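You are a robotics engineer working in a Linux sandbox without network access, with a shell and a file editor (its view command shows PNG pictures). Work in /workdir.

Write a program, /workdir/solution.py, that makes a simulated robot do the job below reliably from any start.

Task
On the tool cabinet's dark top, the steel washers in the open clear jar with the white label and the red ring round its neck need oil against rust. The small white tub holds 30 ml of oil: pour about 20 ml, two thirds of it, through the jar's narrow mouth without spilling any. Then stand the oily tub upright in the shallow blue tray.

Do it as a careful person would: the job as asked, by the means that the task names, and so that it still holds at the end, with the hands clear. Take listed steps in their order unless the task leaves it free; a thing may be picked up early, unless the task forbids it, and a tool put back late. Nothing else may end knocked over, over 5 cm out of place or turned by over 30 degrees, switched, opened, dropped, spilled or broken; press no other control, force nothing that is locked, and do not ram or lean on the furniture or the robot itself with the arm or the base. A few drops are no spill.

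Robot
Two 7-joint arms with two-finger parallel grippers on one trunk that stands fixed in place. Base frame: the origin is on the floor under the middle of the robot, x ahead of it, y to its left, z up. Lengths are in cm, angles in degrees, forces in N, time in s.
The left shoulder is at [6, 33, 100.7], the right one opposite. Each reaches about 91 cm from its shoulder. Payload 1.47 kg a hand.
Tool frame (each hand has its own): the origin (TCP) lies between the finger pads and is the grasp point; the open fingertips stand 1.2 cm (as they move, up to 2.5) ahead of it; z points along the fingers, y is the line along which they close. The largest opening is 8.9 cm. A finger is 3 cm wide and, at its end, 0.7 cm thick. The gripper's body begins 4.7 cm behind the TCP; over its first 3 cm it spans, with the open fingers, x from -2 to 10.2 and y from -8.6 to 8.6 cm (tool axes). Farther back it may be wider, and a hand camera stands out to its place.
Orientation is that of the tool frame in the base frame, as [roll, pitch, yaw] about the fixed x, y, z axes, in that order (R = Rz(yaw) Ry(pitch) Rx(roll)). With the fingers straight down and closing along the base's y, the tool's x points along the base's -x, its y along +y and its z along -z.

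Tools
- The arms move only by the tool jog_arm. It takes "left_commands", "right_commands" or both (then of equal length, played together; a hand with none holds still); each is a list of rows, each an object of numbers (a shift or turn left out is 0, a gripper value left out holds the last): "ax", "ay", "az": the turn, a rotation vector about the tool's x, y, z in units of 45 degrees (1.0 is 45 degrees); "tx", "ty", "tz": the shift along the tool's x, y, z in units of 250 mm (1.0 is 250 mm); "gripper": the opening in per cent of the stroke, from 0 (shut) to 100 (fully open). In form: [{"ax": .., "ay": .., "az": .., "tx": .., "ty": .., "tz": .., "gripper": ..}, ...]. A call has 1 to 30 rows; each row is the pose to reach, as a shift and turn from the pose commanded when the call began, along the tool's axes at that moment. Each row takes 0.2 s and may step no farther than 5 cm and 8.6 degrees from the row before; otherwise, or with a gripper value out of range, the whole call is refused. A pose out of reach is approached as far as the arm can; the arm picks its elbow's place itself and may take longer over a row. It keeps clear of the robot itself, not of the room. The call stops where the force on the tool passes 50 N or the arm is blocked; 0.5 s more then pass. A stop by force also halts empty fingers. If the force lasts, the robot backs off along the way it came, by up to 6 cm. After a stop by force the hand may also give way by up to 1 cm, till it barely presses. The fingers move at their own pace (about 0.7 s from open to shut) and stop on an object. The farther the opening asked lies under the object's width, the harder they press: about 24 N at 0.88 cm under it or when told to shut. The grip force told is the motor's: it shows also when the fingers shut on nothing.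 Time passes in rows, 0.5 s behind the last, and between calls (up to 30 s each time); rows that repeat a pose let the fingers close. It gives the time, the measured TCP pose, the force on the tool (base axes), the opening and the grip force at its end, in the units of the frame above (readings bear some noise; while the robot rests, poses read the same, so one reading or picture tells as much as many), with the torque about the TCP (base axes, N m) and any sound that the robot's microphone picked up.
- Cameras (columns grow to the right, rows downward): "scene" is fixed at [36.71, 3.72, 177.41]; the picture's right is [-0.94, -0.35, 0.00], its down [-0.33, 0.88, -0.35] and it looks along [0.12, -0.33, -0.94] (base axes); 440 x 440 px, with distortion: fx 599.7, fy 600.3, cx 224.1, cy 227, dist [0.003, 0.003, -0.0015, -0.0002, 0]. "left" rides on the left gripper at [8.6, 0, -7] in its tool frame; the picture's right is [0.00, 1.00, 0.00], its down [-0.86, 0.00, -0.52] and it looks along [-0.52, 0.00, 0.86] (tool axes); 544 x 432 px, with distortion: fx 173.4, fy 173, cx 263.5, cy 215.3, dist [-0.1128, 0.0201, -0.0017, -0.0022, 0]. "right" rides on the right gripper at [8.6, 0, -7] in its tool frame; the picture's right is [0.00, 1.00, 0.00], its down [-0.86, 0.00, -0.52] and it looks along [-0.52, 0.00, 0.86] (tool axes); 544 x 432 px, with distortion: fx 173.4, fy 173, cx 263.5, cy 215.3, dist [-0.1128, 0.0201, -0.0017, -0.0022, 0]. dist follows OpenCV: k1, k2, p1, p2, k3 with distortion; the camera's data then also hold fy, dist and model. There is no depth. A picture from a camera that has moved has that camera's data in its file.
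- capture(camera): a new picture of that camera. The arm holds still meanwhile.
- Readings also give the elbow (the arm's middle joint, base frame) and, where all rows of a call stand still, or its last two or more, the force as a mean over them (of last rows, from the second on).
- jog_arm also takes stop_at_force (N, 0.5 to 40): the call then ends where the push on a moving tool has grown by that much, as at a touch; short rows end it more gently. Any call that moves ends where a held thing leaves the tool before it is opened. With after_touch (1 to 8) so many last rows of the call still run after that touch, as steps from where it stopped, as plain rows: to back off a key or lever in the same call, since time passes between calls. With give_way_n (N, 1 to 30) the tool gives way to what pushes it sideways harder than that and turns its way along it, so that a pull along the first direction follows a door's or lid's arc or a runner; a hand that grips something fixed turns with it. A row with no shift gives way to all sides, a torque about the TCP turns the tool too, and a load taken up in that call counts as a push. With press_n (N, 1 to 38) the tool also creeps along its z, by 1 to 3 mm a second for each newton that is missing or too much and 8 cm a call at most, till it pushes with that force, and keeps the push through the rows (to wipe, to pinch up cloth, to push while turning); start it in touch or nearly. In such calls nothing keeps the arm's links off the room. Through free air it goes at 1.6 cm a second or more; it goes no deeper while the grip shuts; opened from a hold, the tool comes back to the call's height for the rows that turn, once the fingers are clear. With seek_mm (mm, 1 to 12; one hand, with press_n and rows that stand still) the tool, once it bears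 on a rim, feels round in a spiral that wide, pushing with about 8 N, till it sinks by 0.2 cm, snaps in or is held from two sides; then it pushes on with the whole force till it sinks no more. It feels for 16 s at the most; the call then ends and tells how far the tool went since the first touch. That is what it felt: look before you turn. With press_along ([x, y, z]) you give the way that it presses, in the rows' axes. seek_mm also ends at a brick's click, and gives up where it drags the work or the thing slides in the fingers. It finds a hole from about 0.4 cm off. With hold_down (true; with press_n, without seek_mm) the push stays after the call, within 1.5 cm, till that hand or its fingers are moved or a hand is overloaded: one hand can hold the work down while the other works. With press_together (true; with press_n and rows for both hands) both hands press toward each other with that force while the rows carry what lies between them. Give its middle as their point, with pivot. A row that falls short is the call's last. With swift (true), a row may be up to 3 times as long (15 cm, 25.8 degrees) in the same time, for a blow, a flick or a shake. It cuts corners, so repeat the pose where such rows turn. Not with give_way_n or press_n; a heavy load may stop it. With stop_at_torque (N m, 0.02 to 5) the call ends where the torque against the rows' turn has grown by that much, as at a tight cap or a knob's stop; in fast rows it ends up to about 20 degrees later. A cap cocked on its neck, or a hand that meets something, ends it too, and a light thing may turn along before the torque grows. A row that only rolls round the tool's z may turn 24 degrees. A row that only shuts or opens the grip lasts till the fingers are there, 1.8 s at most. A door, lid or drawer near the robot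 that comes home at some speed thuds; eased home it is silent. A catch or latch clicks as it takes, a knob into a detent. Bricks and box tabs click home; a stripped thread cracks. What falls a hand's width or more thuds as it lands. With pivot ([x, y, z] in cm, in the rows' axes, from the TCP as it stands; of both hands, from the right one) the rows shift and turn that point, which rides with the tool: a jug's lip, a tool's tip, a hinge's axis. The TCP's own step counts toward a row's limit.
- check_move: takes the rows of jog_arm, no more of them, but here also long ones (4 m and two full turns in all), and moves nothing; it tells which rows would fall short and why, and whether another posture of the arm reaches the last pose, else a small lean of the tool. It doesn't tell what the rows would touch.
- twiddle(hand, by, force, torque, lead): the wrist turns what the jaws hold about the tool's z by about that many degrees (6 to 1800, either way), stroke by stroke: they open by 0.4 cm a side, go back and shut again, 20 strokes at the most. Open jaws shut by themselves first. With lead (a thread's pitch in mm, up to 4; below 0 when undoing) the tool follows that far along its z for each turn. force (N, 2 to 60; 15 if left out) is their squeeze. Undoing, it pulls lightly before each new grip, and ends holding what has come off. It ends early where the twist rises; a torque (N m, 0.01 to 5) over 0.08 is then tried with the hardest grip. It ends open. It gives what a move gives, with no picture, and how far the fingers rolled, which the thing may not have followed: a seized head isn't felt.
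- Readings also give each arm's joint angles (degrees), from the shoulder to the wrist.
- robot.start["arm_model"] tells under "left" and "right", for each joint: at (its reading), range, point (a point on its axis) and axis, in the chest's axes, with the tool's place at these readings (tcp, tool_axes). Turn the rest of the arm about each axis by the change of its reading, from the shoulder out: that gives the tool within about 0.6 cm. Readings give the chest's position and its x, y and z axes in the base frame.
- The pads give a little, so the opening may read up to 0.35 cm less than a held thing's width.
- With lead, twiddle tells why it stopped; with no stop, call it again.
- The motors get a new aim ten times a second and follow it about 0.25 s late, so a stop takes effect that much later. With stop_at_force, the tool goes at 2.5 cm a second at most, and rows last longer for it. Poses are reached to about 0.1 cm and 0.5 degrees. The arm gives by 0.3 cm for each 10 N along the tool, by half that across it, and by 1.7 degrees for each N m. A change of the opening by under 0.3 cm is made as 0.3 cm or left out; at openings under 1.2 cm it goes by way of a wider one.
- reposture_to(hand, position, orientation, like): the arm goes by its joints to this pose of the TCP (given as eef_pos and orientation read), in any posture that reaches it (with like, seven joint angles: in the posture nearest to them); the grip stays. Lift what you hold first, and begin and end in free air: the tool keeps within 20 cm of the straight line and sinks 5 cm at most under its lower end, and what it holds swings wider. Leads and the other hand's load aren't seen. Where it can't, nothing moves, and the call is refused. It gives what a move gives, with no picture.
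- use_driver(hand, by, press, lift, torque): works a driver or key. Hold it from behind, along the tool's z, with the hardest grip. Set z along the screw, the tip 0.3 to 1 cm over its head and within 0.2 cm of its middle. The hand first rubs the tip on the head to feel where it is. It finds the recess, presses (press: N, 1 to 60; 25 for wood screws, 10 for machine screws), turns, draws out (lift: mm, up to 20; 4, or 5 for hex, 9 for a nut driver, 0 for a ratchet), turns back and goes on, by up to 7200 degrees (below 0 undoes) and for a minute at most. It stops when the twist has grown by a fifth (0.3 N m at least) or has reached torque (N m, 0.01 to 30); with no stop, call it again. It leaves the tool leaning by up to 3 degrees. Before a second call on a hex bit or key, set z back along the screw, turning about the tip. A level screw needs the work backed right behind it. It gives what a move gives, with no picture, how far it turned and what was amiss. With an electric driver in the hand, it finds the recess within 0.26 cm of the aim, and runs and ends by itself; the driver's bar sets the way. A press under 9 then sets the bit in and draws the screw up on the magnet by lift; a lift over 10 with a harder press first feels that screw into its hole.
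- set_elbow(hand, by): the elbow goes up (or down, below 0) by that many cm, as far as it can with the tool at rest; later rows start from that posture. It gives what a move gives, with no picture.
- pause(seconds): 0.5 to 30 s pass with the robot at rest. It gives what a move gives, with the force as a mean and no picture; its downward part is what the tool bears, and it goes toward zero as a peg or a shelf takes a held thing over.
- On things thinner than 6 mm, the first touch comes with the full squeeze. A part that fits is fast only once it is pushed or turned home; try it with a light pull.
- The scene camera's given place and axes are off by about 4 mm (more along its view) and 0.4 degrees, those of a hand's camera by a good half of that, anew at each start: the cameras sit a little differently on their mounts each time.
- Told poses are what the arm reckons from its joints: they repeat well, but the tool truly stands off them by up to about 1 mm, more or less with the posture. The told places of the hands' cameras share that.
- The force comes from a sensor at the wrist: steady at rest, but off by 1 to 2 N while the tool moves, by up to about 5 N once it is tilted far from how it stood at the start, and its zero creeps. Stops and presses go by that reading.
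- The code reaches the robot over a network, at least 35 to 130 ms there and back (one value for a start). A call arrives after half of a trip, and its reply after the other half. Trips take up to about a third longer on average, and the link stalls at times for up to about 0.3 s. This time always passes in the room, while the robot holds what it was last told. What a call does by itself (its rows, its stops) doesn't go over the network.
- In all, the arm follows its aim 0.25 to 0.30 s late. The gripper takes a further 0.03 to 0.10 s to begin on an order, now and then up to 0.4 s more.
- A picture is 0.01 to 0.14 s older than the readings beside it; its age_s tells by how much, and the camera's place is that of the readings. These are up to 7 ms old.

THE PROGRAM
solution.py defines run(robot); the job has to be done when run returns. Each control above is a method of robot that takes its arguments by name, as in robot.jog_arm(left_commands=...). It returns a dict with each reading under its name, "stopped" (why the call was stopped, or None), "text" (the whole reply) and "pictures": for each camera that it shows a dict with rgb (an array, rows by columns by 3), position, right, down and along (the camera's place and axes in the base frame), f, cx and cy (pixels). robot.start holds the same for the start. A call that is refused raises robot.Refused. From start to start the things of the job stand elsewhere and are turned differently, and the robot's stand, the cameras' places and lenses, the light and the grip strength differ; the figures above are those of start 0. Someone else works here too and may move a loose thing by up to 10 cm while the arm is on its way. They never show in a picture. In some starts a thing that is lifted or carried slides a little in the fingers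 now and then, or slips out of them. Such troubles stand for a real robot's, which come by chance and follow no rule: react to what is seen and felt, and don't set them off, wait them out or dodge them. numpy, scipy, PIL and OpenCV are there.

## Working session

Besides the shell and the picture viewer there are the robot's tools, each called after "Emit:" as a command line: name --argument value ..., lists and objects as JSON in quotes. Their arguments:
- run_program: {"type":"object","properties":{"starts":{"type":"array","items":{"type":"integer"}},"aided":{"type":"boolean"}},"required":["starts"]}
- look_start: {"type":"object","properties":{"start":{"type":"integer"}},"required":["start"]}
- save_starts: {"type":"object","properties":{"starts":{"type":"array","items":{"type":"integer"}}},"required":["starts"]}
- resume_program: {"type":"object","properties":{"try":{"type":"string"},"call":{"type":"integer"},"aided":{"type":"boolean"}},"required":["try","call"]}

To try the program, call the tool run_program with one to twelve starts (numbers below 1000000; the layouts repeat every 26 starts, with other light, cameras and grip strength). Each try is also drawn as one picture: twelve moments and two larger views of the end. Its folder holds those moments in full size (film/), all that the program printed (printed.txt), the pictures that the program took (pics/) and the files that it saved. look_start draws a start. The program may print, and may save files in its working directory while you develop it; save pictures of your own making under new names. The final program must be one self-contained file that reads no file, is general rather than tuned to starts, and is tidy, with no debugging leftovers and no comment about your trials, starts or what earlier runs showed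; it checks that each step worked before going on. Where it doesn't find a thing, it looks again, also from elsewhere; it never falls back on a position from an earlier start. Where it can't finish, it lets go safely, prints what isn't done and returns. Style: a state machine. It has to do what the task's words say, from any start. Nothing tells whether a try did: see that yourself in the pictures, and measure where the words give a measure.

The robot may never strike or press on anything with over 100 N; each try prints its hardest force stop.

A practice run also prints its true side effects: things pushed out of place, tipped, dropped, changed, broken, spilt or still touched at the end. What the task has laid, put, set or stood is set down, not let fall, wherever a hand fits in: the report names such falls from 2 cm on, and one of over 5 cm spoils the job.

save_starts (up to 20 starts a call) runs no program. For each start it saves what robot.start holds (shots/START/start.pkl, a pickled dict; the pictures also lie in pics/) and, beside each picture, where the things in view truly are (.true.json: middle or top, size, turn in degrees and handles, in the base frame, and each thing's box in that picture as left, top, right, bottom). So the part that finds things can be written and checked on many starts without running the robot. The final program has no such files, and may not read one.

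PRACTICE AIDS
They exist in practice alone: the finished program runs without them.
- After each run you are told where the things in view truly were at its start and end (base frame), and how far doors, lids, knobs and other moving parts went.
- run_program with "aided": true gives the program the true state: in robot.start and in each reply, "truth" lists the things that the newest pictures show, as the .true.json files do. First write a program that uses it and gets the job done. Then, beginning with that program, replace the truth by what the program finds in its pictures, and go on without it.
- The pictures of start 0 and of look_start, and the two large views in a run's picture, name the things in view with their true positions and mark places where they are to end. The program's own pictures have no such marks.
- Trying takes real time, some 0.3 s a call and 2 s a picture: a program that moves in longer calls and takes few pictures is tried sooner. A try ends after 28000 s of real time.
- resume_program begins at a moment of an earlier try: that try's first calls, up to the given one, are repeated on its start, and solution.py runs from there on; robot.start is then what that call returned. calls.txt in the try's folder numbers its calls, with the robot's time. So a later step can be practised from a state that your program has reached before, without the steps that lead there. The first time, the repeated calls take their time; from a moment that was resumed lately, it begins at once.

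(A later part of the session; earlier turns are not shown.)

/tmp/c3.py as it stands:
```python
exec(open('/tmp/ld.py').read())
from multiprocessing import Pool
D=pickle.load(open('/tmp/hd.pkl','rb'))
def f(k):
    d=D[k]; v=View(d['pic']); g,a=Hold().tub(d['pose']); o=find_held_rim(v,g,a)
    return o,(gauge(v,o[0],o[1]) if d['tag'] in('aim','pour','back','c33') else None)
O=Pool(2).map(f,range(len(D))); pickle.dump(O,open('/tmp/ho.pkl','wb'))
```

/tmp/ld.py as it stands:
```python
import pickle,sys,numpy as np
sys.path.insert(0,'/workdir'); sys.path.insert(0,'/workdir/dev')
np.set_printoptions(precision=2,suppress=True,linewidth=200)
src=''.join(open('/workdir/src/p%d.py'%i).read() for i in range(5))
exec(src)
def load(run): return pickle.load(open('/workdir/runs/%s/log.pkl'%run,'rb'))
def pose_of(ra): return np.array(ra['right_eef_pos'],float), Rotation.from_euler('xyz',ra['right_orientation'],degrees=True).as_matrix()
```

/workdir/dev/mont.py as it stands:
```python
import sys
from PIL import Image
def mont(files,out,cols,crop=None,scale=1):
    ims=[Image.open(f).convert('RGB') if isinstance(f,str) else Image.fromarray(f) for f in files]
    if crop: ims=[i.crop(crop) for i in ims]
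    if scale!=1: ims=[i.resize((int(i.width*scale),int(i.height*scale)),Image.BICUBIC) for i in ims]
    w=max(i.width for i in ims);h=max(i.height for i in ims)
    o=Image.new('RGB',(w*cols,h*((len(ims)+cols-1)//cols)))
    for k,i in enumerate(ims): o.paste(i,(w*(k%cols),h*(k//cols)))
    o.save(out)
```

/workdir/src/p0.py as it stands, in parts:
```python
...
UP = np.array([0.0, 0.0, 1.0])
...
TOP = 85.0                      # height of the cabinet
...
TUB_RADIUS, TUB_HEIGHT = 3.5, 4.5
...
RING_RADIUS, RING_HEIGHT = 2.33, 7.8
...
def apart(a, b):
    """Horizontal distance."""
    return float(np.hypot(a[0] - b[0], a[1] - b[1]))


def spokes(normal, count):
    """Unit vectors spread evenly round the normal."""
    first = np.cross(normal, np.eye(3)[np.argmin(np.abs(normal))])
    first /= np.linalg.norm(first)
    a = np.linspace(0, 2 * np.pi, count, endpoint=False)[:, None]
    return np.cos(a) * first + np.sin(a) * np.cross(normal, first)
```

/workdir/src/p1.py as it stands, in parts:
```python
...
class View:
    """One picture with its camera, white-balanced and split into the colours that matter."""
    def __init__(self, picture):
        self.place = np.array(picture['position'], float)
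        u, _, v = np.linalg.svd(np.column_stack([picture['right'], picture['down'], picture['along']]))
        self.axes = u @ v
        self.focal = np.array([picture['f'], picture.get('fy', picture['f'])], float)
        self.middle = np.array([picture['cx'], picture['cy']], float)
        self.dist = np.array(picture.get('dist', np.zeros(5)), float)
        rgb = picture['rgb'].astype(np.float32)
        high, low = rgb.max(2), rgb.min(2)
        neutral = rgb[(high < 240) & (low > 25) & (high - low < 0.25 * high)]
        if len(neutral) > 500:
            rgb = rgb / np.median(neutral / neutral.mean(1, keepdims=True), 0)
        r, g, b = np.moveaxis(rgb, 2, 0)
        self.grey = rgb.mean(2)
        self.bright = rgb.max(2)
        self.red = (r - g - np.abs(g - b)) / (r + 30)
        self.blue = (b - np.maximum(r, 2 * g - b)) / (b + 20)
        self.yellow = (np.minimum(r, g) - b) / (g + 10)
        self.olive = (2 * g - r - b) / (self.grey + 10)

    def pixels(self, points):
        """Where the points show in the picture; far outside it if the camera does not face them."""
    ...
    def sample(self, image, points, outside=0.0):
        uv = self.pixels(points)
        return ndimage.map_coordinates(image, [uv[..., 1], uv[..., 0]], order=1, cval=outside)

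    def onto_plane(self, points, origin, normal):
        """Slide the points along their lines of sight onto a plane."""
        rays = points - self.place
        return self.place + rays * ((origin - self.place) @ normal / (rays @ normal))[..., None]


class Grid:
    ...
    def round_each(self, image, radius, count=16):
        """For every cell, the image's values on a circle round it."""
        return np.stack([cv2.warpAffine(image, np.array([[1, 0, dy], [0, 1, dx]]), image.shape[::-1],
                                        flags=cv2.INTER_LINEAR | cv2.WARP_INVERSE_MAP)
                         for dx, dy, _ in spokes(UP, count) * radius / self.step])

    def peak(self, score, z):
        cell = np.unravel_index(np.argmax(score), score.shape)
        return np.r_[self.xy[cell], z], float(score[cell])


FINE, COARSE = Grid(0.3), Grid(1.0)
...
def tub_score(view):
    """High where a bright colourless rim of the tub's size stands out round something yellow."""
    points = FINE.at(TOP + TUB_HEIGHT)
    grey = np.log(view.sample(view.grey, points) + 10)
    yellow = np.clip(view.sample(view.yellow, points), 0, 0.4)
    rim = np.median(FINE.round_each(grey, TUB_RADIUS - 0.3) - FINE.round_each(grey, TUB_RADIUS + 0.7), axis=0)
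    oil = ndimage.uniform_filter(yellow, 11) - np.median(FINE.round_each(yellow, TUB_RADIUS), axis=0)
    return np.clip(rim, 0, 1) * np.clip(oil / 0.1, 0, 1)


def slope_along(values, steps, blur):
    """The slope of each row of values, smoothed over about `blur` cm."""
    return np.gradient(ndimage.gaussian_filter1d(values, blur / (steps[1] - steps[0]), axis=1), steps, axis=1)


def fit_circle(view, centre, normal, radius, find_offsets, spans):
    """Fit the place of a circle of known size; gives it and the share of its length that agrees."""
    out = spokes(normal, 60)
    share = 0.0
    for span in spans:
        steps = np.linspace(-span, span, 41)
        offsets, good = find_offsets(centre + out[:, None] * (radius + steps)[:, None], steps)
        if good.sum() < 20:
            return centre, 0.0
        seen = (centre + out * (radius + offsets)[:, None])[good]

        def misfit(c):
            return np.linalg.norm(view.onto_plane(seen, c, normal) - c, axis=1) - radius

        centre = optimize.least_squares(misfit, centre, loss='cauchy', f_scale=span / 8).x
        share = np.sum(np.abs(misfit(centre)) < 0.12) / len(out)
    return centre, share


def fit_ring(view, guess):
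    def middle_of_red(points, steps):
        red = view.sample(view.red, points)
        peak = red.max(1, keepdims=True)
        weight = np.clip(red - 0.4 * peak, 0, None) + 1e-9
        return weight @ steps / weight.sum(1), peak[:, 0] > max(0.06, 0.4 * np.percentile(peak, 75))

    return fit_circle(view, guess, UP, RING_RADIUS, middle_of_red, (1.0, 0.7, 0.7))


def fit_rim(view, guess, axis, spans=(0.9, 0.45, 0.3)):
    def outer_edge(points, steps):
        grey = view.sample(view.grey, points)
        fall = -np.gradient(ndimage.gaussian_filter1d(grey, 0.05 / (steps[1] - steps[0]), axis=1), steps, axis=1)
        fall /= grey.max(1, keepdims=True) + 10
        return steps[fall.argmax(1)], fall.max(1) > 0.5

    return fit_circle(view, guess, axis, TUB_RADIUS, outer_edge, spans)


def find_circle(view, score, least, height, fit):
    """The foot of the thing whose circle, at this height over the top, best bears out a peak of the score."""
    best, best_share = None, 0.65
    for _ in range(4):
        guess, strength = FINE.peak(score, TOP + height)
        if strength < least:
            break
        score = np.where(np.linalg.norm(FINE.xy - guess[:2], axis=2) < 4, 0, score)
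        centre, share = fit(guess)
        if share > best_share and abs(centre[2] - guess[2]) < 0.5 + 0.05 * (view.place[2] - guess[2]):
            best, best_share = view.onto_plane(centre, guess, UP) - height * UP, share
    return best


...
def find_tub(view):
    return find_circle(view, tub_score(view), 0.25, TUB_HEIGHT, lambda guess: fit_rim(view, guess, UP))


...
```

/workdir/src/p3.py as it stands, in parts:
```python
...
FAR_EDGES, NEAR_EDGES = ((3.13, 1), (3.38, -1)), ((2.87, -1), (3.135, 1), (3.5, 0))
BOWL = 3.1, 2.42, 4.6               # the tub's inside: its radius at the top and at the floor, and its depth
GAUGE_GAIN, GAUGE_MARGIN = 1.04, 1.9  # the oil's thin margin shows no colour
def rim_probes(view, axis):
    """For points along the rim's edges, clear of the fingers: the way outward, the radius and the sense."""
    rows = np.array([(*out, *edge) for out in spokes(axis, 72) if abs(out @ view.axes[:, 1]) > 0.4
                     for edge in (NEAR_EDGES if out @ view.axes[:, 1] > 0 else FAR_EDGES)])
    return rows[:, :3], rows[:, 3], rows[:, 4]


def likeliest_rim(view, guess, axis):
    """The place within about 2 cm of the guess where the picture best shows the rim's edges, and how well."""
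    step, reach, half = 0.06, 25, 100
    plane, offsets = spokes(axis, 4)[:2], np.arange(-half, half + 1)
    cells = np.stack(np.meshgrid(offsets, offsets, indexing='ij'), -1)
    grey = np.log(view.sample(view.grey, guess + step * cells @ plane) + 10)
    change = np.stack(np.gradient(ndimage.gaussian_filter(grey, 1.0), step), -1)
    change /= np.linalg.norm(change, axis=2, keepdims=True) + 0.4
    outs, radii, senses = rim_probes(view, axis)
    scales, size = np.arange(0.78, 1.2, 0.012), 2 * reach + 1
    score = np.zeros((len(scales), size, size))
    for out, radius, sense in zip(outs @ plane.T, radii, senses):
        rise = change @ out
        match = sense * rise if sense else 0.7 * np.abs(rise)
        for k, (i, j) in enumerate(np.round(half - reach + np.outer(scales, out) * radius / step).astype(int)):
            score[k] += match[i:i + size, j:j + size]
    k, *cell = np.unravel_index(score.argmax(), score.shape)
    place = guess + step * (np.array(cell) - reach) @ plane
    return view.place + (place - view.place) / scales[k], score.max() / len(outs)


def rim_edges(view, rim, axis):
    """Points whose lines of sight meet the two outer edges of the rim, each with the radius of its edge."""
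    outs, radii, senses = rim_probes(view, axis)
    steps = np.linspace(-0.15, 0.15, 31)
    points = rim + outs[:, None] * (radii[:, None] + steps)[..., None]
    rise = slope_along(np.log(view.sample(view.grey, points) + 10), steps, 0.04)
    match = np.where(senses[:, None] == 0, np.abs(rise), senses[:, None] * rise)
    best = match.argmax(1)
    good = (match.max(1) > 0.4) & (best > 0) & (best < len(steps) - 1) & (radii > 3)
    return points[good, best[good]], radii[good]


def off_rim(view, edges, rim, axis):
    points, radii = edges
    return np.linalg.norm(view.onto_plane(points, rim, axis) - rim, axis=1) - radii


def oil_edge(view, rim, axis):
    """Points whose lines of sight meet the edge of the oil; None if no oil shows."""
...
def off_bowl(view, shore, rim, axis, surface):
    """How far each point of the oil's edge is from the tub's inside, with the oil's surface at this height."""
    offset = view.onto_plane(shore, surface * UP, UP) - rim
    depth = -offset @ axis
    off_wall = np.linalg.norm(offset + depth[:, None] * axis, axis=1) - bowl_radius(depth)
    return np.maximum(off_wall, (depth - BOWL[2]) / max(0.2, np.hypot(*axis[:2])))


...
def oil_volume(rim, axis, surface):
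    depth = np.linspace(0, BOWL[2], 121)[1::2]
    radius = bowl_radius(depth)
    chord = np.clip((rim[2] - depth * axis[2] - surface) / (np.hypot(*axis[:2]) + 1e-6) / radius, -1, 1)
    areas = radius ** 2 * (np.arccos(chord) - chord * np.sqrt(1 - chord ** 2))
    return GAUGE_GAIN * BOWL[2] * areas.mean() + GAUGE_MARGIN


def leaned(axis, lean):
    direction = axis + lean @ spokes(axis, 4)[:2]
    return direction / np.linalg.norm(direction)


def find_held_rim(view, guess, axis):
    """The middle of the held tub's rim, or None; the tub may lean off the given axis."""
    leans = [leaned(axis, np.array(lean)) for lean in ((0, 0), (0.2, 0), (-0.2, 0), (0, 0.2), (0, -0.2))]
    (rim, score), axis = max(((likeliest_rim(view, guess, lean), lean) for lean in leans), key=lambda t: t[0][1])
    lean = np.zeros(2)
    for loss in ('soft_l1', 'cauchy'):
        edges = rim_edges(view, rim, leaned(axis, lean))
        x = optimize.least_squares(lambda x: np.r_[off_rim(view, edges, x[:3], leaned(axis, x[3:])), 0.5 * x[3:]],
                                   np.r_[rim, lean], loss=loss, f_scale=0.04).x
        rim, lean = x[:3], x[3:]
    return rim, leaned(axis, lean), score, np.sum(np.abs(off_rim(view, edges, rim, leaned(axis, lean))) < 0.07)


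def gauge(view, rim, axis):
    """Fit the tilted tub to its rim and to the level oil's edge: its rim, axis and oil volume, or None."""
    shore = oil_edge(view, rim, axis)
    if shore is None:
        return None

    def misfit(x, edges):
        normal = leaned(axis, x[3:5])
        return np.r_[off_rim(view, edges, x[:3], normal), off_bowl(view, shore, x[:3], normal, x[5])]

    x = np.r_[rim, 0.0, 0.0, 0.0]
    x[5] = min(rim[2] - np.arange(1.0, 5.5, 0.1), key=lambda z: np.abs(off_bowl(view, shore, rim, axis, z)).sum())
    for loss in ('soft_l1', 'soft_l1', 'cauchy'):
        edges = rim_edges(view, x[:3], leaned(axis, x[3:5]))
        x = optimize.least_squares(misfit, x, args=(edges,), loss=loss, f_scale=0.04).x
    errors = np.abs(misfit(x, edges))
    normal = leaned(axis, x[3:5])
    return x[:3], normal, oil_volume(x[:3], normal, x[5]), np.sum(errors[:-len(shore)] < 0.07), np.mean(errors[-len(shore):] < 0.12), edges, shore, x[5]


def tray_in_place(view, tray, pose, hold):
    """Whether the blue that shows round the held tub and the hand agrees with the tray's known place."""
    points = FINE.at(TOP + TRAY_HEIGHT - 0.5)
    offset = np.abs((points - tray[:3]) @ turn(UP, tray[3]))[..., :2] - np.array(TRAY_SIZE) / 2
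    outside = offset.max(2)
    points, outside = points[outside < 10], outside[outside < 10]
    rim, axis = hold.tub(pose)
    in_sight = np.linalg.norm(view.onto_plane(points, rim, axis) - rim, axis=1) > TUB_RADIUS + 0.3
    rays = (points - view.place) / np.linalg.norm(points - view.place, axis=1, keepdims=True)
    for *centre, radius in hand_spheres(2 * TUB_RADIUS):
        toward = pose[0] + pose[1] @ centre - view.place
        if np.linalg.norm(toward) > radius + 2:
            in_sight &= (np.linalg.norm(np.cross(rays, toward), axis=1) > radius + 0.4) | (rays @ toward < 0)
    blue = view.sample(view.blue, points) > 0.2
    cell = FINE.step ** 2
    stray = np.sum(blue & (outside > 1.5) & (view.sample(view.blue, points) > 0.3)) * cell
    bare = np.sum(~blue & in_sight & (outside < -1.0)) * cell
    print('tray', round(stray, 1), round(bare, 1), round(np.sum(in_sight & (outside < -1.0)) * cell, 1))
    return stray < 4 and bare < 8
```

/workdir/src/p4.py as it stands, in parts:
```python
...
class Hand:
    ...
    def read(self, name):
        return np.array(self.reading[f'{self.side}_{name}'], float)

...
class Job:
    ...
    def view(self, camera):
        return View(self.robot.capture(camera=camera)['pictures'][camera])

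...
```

View /tmp/m.png

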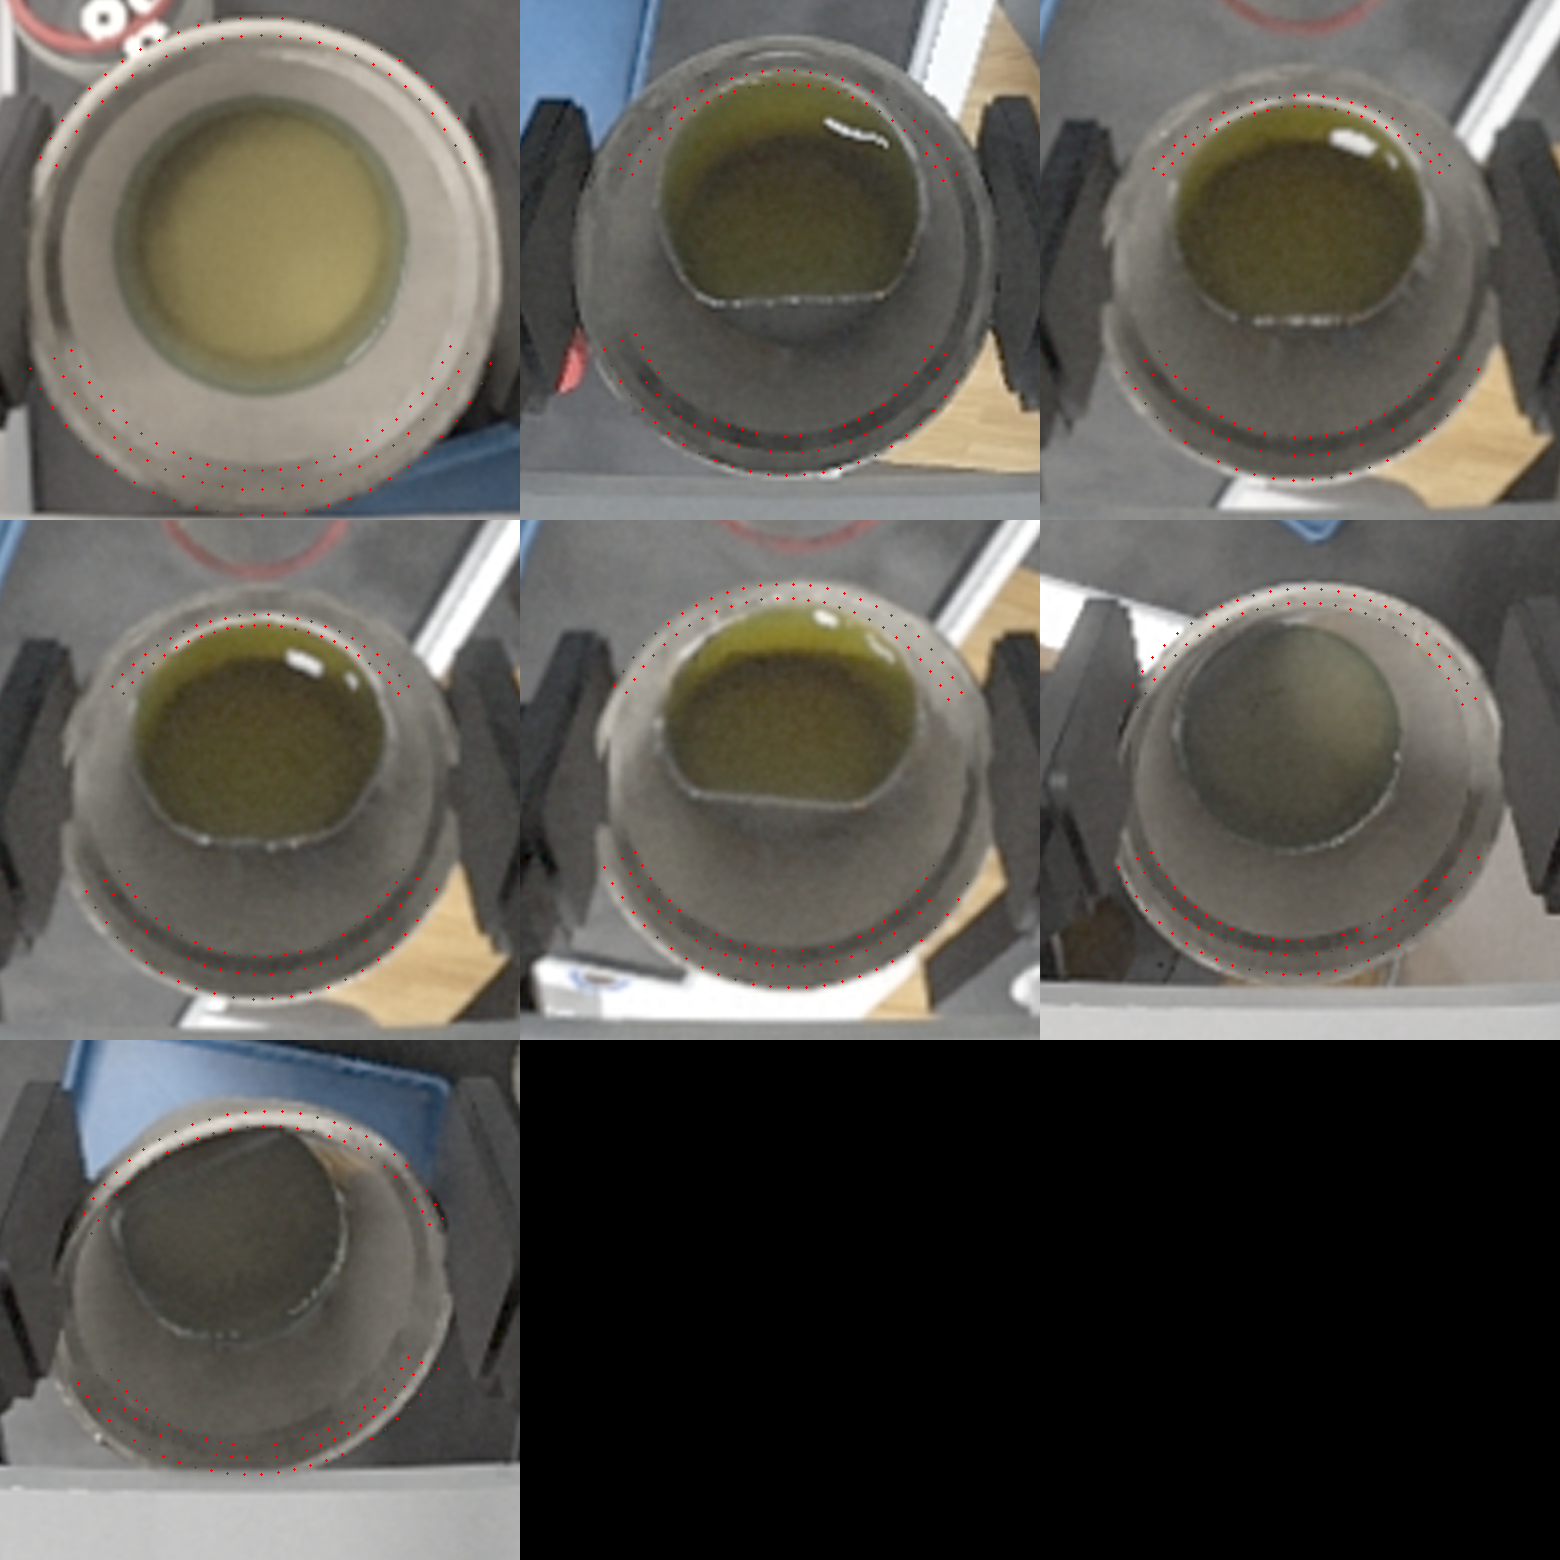

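```bash
cd /workdir; python - <<'E'
s=open('src/p3.py').read()
a=s.index('def likeliest_rim'); b=s.index('def rim_edges')
s=s[:a]+'''def likeliest_rim(view, guess, axis):
    """The place within about 2 cm of the guess where the picture best shows the rim's edges, and how well."""
    step, reach, half = 0.06, 25, 100
    plane, offsets = spokes(axis, 4)[:2], np.arange(-half, half + 1)
    patch = guess + step * np.stack(np.meshgrid(offsets, offsets, indexing='ij'), -1) @ plane
    change = np.stack(np.gradient(ndimage.gaussian_filter(np.log(view.sample(view.grey, patch) + 10), 1.0), step), -1)
    change /= np.linalg.norm(change, axis=2, keepdims=True) + 0.4
    change[ndimage.binary_dilation(ndimage.gaussian_filter(view.sample(view.olive, patch), 1.5) > 0.18, iterations=3)] = 0
    outs, radii, senses = rim_probes(view, axis)
    scales, size = np.arange(0.78, 1.2, 0.012), 2 * reach + 1
    score = np.zeros((len(scales), size, size))
    for out, radius, sense in zip(outs @ plane.T, radii, senses):
        match = (sense * (change @ out) if sense else 0.7 * np.abs(change @ out)) / len(outs)
        for k, (i, j) in enumerate(np.round(half - reach + np.outer(scales, out) * radius / step).astype(int)):
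            score[k] += match[i:i + size, j:j + size]
    window = slice(half - reach, half + reach + 1)
    places = view.place + (patch[window, window] - view.place) / scales[:, None, None, None]
    best = np.unravel_index(np.argmax(score - 0.04 * np.linalg.norm(places - guess, axis=3)), score.shape)
    return places[best], score[best]


'''+s[b:]
open('src/p3.py','w').write(s)
E
time OMP_NUM_THREADS=1 python /tmp/c3.py; python /tmp/c4.py | grep -v "RIM.*score 0.[67]. n [89]"
```

```text
   G 019_start12 aim [ 0.07 -0.07  0.09] tilt 33 -0.8 V 28.3/29.3 n 101 fr 0.92
   G 019_start20 aim [-0.13 -0.1  -0.41] tilt 32 -0.7 V 28.8/29.3 n 83 fr 0.92
RIM 019_start22 carry [0.38 0.16 0.55] tilt 1 +5.4 score 0.55 n 74
   G 020_start14 c33 [ 0.3  -0.09  0.06] tilt 33 -0.5 V 29.2/29.3 n 94 fr 1.00
   G 020_start4 c33 [ 0.2   0.22 -0.4 ] tilt 33 -1.1 V 29.1/29.3 n 89 fr 0.88
   G 021_start1 c33 [-0.08  0.29 -0.02] tilt 33 +4.6 V 11.5/12.0 n 90 fr 0.68
   G 021_start13 aim [ 0.07 -0.11 -0.05] tilt 33 -0.5 V 30.2/29.3 n 96 fr 0.93
   G 021_start13 back [-0.13 -0.11 -0.09] tilt 33 +6.3 V 19.6/19.0 n 99 fr 0.87
   G 021_start18 aim [ 0.03  0.01 -0.08] tilt 33 -1.3 V 28.5/29.3 n 91 fr 0.88
   G 021_start5 c33 [ 0.07 -0.13 -0.04] tilt 27 +4.2 V 24.3/22.0 n 86 fr 0.93
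   G 021_start7 c33 [ 0.11  0.13 -0.09] tilt 31 +6.1 V 14.4/14.0 n 93 fr 0.88
RIM 022_start17 set_down [-0.27 -0.18 -0.61] tilt 6 +4.3 score 0.64 n 75
RIM 022_start17 set_down [-0.3  -0.24 -0.61] tilt 7 +4.3 score 0.62 n 72
   G 022_start20 aim [-0.12 -0.1  -0.36] tilt 33 -1.9 V 28.8/29.3 n 89 fr 0.98
   G 022_start23 aim [ 0.26 -0.01 -0.48] tilt 37 -1.1 V 28.6/29.3 n 85 fr 0.75
   G 022_start23 pour [ 0.19  0.02 -0.6 ] tilt 36 +2.5 V 25.6/29.3 n 86 fr 0.88
RIM 022_start23 deliver [ 0.02 -0.21 -0.62] tilt 10 +8.6 score 0.52 n 66
RIM 022_start23 set_down [ 0.34  0.11 -0.28] tilt 10 -1.8 score 0.52 n 83
RIM 022_start9 deliver [ 0.27  0.18 -0.81] tilt 12 -4.8 score 0.61 n 66
RIM 022_start9 set_down [ 0.27 -0.25 -0.75] tilt 20 -3.5 score 0.47 n 69
RIM 022_start9 set_down [ 0.21 -0.14 -0.47] tilt 20 -3.0 score 0.47 n 80
up 148 err ['0.01+-0.30', '-0.00+-0.23', '0.04+-0.20'] dt 8.30+-5.47
tilt full 47 err ['0.01+-0.20', '0.03+-0.19', '0.02+-0.36'] dt 7.93+-10.90
    gerr ['0.16+-0.14', '0.01+-0.18', '-0.04+-0.33'] dt 1.14+-0.71 dV -0.01+-0.75
tilt low 37 err ['0.04+-0.17', '-0.09+-0.23', '0.05+-0.14'] dt 3.55+-10.53
    gerr ['0.08+-0.13', '-0.05+-0.19', '-0.02+-0.25'] dt 4.20+-0.98 dV 0.22+-0.32
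real	0m57.578s
user	1m35.944s
sys	0m2.528s
```

```bash
cd /workdir; python - <<'E'
s=open('src/p3.py').read()
a=s.index('def leaned'); b=s.index('def tray_in_place')
new='''def find_held_rim(view, guess, axis):
    """The middle of the held tub's rim, or None."""
    rim, score = likeliest_rim(view, guess, axis)
    for loss in ('soft_l1', 'cauchy'):
        edges = rim_edges(view, rim, axis)
        rim = optimize.least_squares(lambda c: off_rim(view, edges, c, axis), rim, loss=loss, f_scale=0.04).x
    return rim, axis, score, np.sum(np.abs(off_rim(view, edges, rim, axis)) < 0.07)


def gauge(view, rim, axis):
    """Fit the tilted tub to its rim and to the level oil's edge: its rim, axis and oil volume, or None."""
    shore = oil_edge(view, rim, axis)
    if shore is None:
        return None

    def unpack(x):
        leaning = axis + x[3:5] @ spokes(axis, 4)[:2]
        return x[:3], leaning / np.linalg.norm(leaning), x[5]

    def misfit(x, edges):
        return np.r_[off_rim(view, edges, *unpack(x)[:2]), off_bowl(view, shore, *unpack(x))]

    surface = min(rim[2] - np.arange(1.0, 5.5, 0.1), key=lambda z: np.abs(off_bowl(view, shore, rim, axis, z)).sum())
    x = np.r_[rim, 0.0, 0.0, surface]
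    for loss in ('soft_l1', 'soft_l1', 'cauchy'):
        edges = rim_edges(view, *unpack(x)[:2])
        x = optimize.least_squares(misfit, x, args=(edges,), loss=loss, f_scale=0.04).x
    errors = np.abs(misfit(x, edges))
    return *unpack(x)[:2], oil_volume(*unpack(x)), np.sum(errors[:-len(shore)] < 0.07), np.mean(errors[-len(shore):] < 0.12), edges, shore, x[5]


'''
open('src/p3.py','w').write(s[:a]+new+s[b:])
E
time OMP_NUM_THREADS=1 python /tmp/c3.py; python /tmp/c4.py
```

```text
   G 019_start0 pour [0.15 0.08 0.02] tilt 31 +5.5 V 13.3/nan n 94 fr 0.92
   G 019_start12 aim [ 0.06 -0.07  0.08] tilt 33 -0.7 V 28.5/29.3 n 99 fr 0.97
RIM 019_start22 carry [0.22 0.13 0.44] tilt 1 -0.7 score 0.50 n 77
   G 020_start1 c33 [-0.    0.38  0.1 ] tilt 33 -1.5 V 28.8/29.3 n 96 fr 0.78
   G 020_start14 c33 [ 0.3  -0.07  0.06] tilt 33 -0.8 V 29.1/29.3 n 97 fr 1.00
   G 020_start4 c33 [ 0.2   0.22 -0.4 ] tilt 33 -0.9 V 28.8/29.3 n 88 fr 0.88
RIM 020_start45 c33 [0.07 0.02 0.54] tilt 33 +0.3 score 0.72 n 95
RIM 020_start45 c37 [0.08 0.03 0.53] tilt 37 -0.4 score 0.70 n 96
   G 021_start1 c33 [-0.1   0.26 -0.02] tilt 33 +5.6 V 11.5/12.0 n 92 fr 0.68
   G 021_start13 back [-0.13 -0.1  -0.09] tilt 33 +6.4 V 19.9/19.0 n 98 fr 0.83
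RIM 021_start17 aim [ 0.09 -0.58  0.26] tilt 29 +3.9 score 0.67 n 86
RIM 021_start17 aim [ 0.07 -0.56  0.21] tilt 33 +4.3 score 0.64 n 84
RIM 021_start17 back [ 0.06 -0.54  0.24] tilt 33 +4.3 score 0.64 n 89
RIM 021_start17 c0 [-0.12 -0.53 -0.03] tilt 7 -0.5 score 0.68 n 83
RIM 021_start17 c33 [-0.04 -0.7   0.07] tilt 30 +7.2 score 0.54 n 83
   G 021_start5 c33 [ 0.07 -0.13 -0.04] tilt 27 +4.2 V 24.2/22.0 n 86 fr 0.95
   G 021_start7 c33 [ 0.1   0.12 -0.09] tilt 31 +6.5 V 14.3/14.0 n 97 fr 0.90
RIM 022_start17 set_down [-0.26 -0.28 -0.66] tilt 6 +0.6 score 0.64 n 76
RIM 022_start17 set_down [-0.25 -0.34 -0.65] tilt 7 -0.5 score 0.62 n 73
   G 022_start20 aim [-0.13 -0.09 -0.36] tilt 33 -1.3 V 28.7/29.3 n 89 fr 1.00
RIM 022_start23 aim [ 0.07  0.04 -0.59] tilt 24 +8.7 score 0.69 n 98
RIM 022_start23 aim [ 0.09  0.03 -0.67] tilt 30 +9.1 score 0.61 n 84
RIM 022_start23 aim [ 0.04  0.06 -0.6 ] tilt 30 +8.6 score 0.63 n 87
RIM 022_start23 aim [ 0.04  0.03 -0.68] tilt 38 +8.5 score 0.60 n 90
   G 022_start23 aim [ 0.29  0.03 -0.43] tilt 38 -1.4 V 29.8/29.3 n 88 fr 0.92
RIM 022_start23 aim [ 0.05  0.04 -0.74] tilt 38 +8.1 score 0.60 n 83
RIM 022_start23 aim [-0.03 -0.03 -0.82] tilt 37 +10.0 score 0.61 n 83
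   G 022_start23 aim [ 0.28  0.01 -0.44] tilt 37 -1.9 V 28.9/29.3 n 86 fr 0.72
RIM 022_start23 pour [-0.   -0.05 -0.8 ] tilt 36 +10.5 score 0.60 n 84
   G 022_start23 pour [ 0.2   0.   -0.59] tilt 36 +1.9 V 25.6/29.3 n 86 fr 0.92
RIM 022_start23 deliver [-0.06 -0.16 -0.56] tilt 9 +4.7 score 0.60 n 79
RIM 022_start23 set_down [ 0.01 -0.07 -0.65] tilt 9 +5.1 score 0.54 n 71
RIM 022_start23 set_down [ 0.03 -0.12 -0.59] tilt 8 +5.5 score 0.57 n 72
RIM 022_start23 deliver [-0.03  0.09 -1.03] tilt 10 +3.7 score 0.49 n 64
RIM 022_start23 set_down [-0.04 -0.15 -0.58] tilt 10 +3.9 score 0.48 n 60
RIM 022_start9 deliver [ 0.03  0.08 -1.09] tilt 12 -7.5 score 0.59 n 64
RIM 022_start9 set_down [-0.58 -0.48 -0.95] tilt 20 -15.5 score 0.43 n 52
RIM 022_start9 set_down [0.63 0.   0.57] tilt 20 -15.5 score 0.40 n 51
up 148 err ['0.15+-0.17', '-0.00+-0.18', '-0.03+-0.23'] dt 0.12+-0.42
tilt full 47 err ['0.09+-0.13', '-0.00+-0.16', '-0.03+-0.34'] dt 0.20+-0.74
    gerr ['0.15+-0.15', '0.01+-0.18', '-0.03+-0.33'] dt 0.84+-1.18 dV 0.20+-0.91
tilt low 37 err ['0.15+-0.13', '-0.07+-0.17', '-0.01+-0.14'] dt 0.40+-1.03
    gerr ['0.08+-0.14', '-0.05+-0.19', '-0.02+-0.24'] dt 4.16+-1.10 dV 0.20+-0.39
real	0m23.601s
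user	0m42.544s
sys	0m2.059s
```

```bash
cd /workdir; cp src/p3.py /tmp/p3_dbg.py; python - <<'E'
s=open('src/p3.py').read()
s=s.replace("    return rim, axis, score, np.sum(np.abs(off_rim(view, edges, rim, axis)) < 0.07)\n",
"    return rim if np.sum(np.abs(off_rim(view, edges, rim, axis)) < 0.07) >= RIM_QUORUM else None\n")
s=s.replace("""    rim, score = likeliest_rim(view, guess, axis)
    for loss""","""    rim, score = likeliest_rim(view, guess, axis)
    if score < 0.42:
        return None
    for loss""")
s=s.replace("""    errors = np.abs(misfit(x, edges))
    return *unpack(x)[:2], oil_volume(*unpack(x)), np.sum(errors[:-len(shore)] < 0.07), np.mean(errors[-len(shore):] < 0.12), edges, shore, x[5]
""","""    rim_errors, shore_errors = np.split(np.abs(misfit(x, edges)), [-len(shore)])
    if np.sum(rim_errors < 0.07) < RIM_QUORUM or np.mean(shore_errors < 0.12) < 0.55:
        return None
    return *unpack(x)[:2], oil_volume(*unpack(x))
""")
s=s.replace("BOWL = 3.1,","RIM_QUORUM = 55                     # of about 100 points on these edges, so many must fit\nBOWL = 3.1,")
open('src/p3.py','w').write(s)
E
cat > /tmp/v3.py <<'E'
exec(open('/tmp/ld.py').read())
from mont import mont
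import glob,os
ims=[]
for r in sorted(glob.glob('/workdir/runs/022_*')+glob.glob('/workdir/runs/019_*')):
    r=os.path.basename(r); L=load(r); after=False
    for e in L:
        after|=e['tag']=='verify'
        if e['cam'] and after and e['tag']=='verify':
            v=View(e['pic']); t=[x for x in e['truth'] if x['name']=='tub']
            if not t: print(r,e['cam'],'not in view'); continue
            c=np.array(t[0]['centre']); sc=tub_score(v); g,s=FINE.peak(sc,TOP+TUB_HEIGHT)
            near=np.linalg.norm(FINE.xy-c[:2],axis=2)<1.0
            cen,share=fit_rim(v,np.r_[c[:2],TOP+TUB_HEIGHT],UP)
            f=find_tub(v)
            print(r,e['cam'],'score at tub %.2f best %.2f share %.2f dz %.2f'%(sc[near].max(),s,share,cen[2]-TOP-TUB_HEIGHT),None if f is None else f[:2]-c[:2])
            if e['cam']=='right': p=v.pixels(c).astype(int); ims.append(e['pic']['rgb'][max(0,p[1]-70):p[1]+70,p[0]-70:p[0]+70])
mont(ims,'/tmp/m.png',5,scale=2.2)
E
python /tmp/v3.py
```

```text
022_start1 right score at tub 0.65 best 0.65 share 0.83 dz 0.79 [0.1  0.36]
022_start1 scene score at tub 0.20 best 0.29 share 0.63 dz 0.67 None
022_start15 right score at tub 0.39 best 0.63 share 0.95 dz 0.65 [-0.09  0.43]
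022_start15 scene score at tub 0.00 best 0.20 share 0.30 dz -11.15 None
022_start17 right score at tub 0.43 best 0.46 share 0.92 dz 0.27 None
022_start17 scene score at tub 0.13 best 0.27 share 0.45 dz 4.41 None
022_start17 right score at tub 0.41 best 0.41 share 0.95 dz 0.30 [-0.15 -0.3 ]
022_start17 scene score at tub 0.33 best 0.33 share 0.70 dz 1.34 [0.28 0.14]
022_start20 right score at tub 0.71 best 0.71 share 1.00 dz 0.45 [-0.12  0.39]
022_start20 scene score at tub 0.58 best 0.58 share 1.00 dz 2.44 [-0.37 -0.19]
022_start21 right score at tub 0.41 best 0.43 share 1.00 dz 0.78 None
022_start21 scene score at tub 0.14 best 0.41 share 0.55 dz 3.49 None
022_start21 right score at tub 0.47 best 0.47 share 1.00 dz 0.70 [ 0.02 -0.14]
022_start21 scene score at tub 0.00 best 0.40 share 0.33 dz 3.97 None
022_start23 right score at tub 0.53 best 0.53 share 1.00 dz 0.20 [0.04 0.07]
022_start23 scene score at tub 0.71 best 0.98 share 0.48 dz -0.42 None
022_start5 right score at tub 0.50 best 0.51 share 1.00 dz 0.32 [0.06 0.22]
022_start5 scene score at tub 0.37 best 0.44 share 0.83 dz 1.03 [0.04 0.37]
022_start9 right score at tub 0.51 best 0.51 share 0.90 dz 0.11 [0.14 0.09]
022_start9 scene score at tub 0.00 best 0.89 share 0.27 dz 0.32 None
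```

View /tmp/m.png

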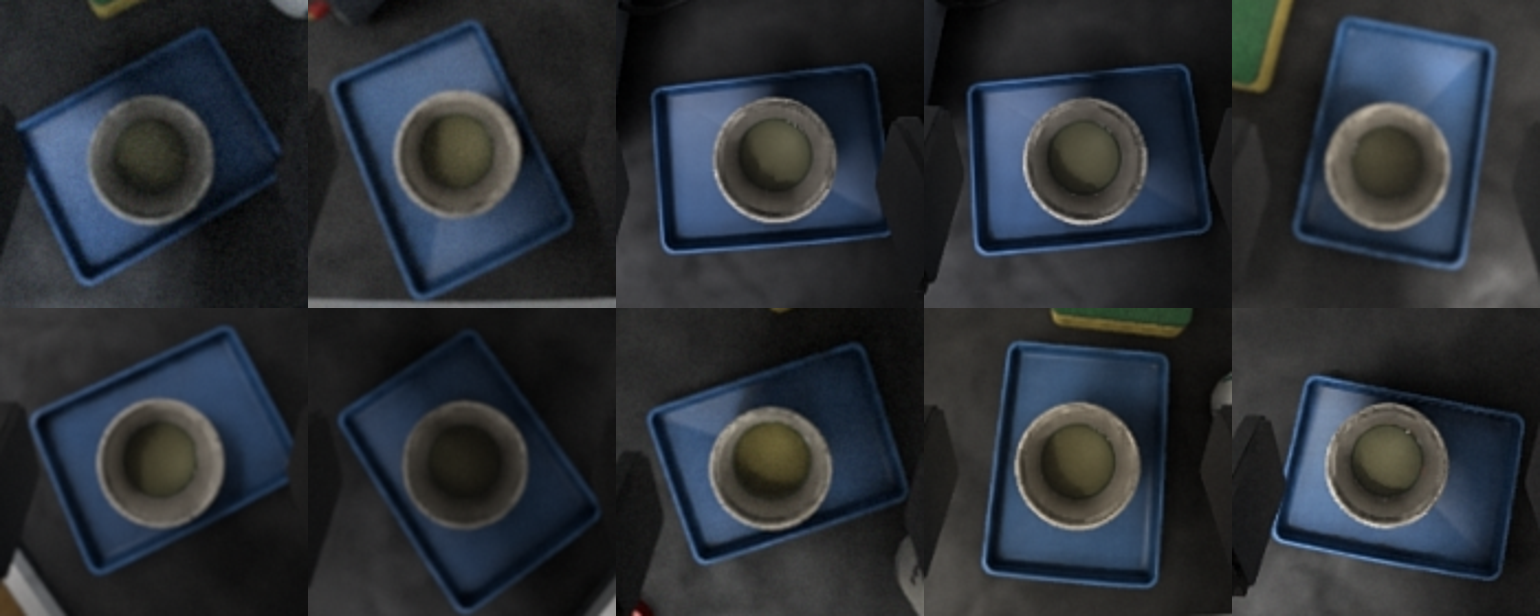

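```bash
cd /workdir; cat > /tmp/t1.py <<'E'
exec(open('/tmp/ld.py').read())
import glob,os
from multiprocessing import Pool
def f(r):
    r=os.path.basename(r); out=[]
    if not os.path.exists('/workdir/runs/%s/log.pkl'%r): return out
    after=False
    for e in load(r):
        after|=e['tag']=='verify'
        if e['cam'] and not e['hold'] and e['truth']:
            t=[x for x in e['truth'] if x['name']=='tub']
            if not t: continue
            p=find_tub(View(e['pic'])); out.append((r,e['tag'],e['cam'],after,np.nan if p is None else apart(p,t[0]['centre'])))
    return out
R=sum(Pool(2).map(f,sorted(glob.glob('/workdir/runs/02*_*'))),[])
for key in sorted({(r[1],r[2],r[3]) for r in R}):
    e=np.array([r[4] for r in R if (r[1],r[2],r[3])==key]); print(key,len(e),'miss',np.isnan(e).sum(),'med %.2f max %.2f'%(np.nanmedian(e),np.nanmax(e)))
E
time OMP_NUM_THREADS=1 python /tmp/t1.py
python - <<'E'
s=open('/workdir/src/p1.py').read()
s=s.replace("        self.bright = rgb.max(2)\n","        self.bright, self.white = rgb.max(2), rgb.min(2)\n")
s=s.replace("""    grey = np.log(view.sample(view.grey, points) + 10)
    yellow""","""    white = np.log(view.sample(view.white, points) + 10)
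    yellow""").replace("FINE.round_each(grey, TUB_RADIUS - 0.3) - FINE.round_each(grey, TUB_RADIUS + 0.7)","FINE.round_each(white, TUB_RADIUS - 0.3) - FINE.round_each(white, TUB_RADIUS + 0.7)")
a=s.index('def fit_rim'); b=s.index('def find_circle')
s=s[:a]+'''def fit_rim(view, guess):
    def outer_edge(points, steps):
        white = view.sample(view.white, points)
        fall = -slope_along(white, steps, 0.05) / (white.max(1, keepdims=True) + 10)
        return steps[fall.argmax(1)], fall.max(1) > 0.5

    return fit_circle(view, guess, TUB_RADIUS, outer_edge, (0.9, 0.45, 0.3))


'''+s[b:]
s=s.replace("fit_rim(view, guess, UP)","fit_rim(view, guess)").replace("fit_circle(view, guess, UP, RING_RADIUS","fit_circle(view, guess, RING_RADIUS")
s=s.replace("def fit_circle(view, centre, normal, radius,","def fit_circle(view, centre, radius,").replace("Fit the place of a circle of known size","Fit the place of a level circle of known size").replace("out = spokes(normal, 60)\n    share","out = spokes(UP, 60)\n    share").replace("view.onto_plane(seen, c, normal)","view.onto_plane(seen, c, UP)")
open('/workdir/src/p1.py','w').write(s)
E
OMP_NUM_THREADS=1 python /tmp/t1.py
```

```text
('grasp', 'right', False) 60 miss 0 med 0.21 max 0.41
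('grasp', 'right', True) 4 miss 0 med 0.20 max 0.25
('grasp', 'scene', False) 30 miss 21 med 0.57 max 0.84
('grasp', 'scene', True) 2 miss 2 med nan max nan
('reach', 'right', False) 30 miss 0 med 0.24 max 0.42
('reach', 'right', True) 8 miss 6 med 0.23 max 0.25
('reach', 'scene', False) 30 miss 15 med 0.59 max 1.19
('reach', 'scene', True) 8 miss 8 med nan max nan
('survey', 'right', False) 90 miss 7 med 0.38 max 1.00
('survey', 'right', True) 24 miss 2 med 0.39 max 0.60
('survey', 'scene', False) 30 miss 2 med 0.62 max 1.24
('survey', 'scene', True) 8 miss 8 med nan max nan
('verify', 'right', True) 10 miss 2 med 0.28 max 0.44
('verify', 'scene', True) 10 miss 7 med 0.38 max 0.41
('grasp', 'right', False) 60 miss 0 med 0.21 max 0.41
('grasp', 'right', True) 4 miss 0 med 0.21 max 0.25
('grasp', 'scene', False) 30 miss 21 med 0.57 max 0.84
('grasp', 'scene', True) 2 miss 2 med nan max nan
('reach', 'right', False) 30 miss 0 med 0.24 max 0.42
('reach', 'right', True) 8 miss 0 med 0.22 max 0.25
('reach', 'scene', False) 30 miss 16 med 0.59 max 1.19
('reach', 'scene', True) 8 miss 8 med nan max nan
('survey', 'right', False) 90 miss 8 med 0.37 max 1.00
('survey', 'right', True) 24 miss 1 med 0.38 max 0.62
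('survey', 'scene', False) 30 miss 2 med 0.62 max 1.24
('survey', 'scene', True) 8 miss 8 med nan max nan
('verify', 'right', True) 10 miss 0 med 0.27 max 0.44
('verify', 'scene', True) 10 miss 7 med 0.38 max 0.41/tmp/t1.py:17: RuntimeWarning: All-NaN slice encountered
  e=np.array([r[4] for r in R if (r[1],r[2],r[3])==key]); print(key,len(e),'miss',np.isnan(e).sum(),'med %.2f max %.2f'%(np.nanmedian(e),np.nanmax(e)))

real	0m42.123s
user	1m5.999s
sys	0m4.487s
/tmp/t1.py:17: RuntimeWarning: All-NaN slice encountered
  e=np.array([r[4] for r in R if (r[1],r[2],r[3])==key]); print(key,len(e),'miss',np.isnan(e).sum(),'med %.2f max %.2f'%(np.nanmedian(e),np.nanmax(e)))
```

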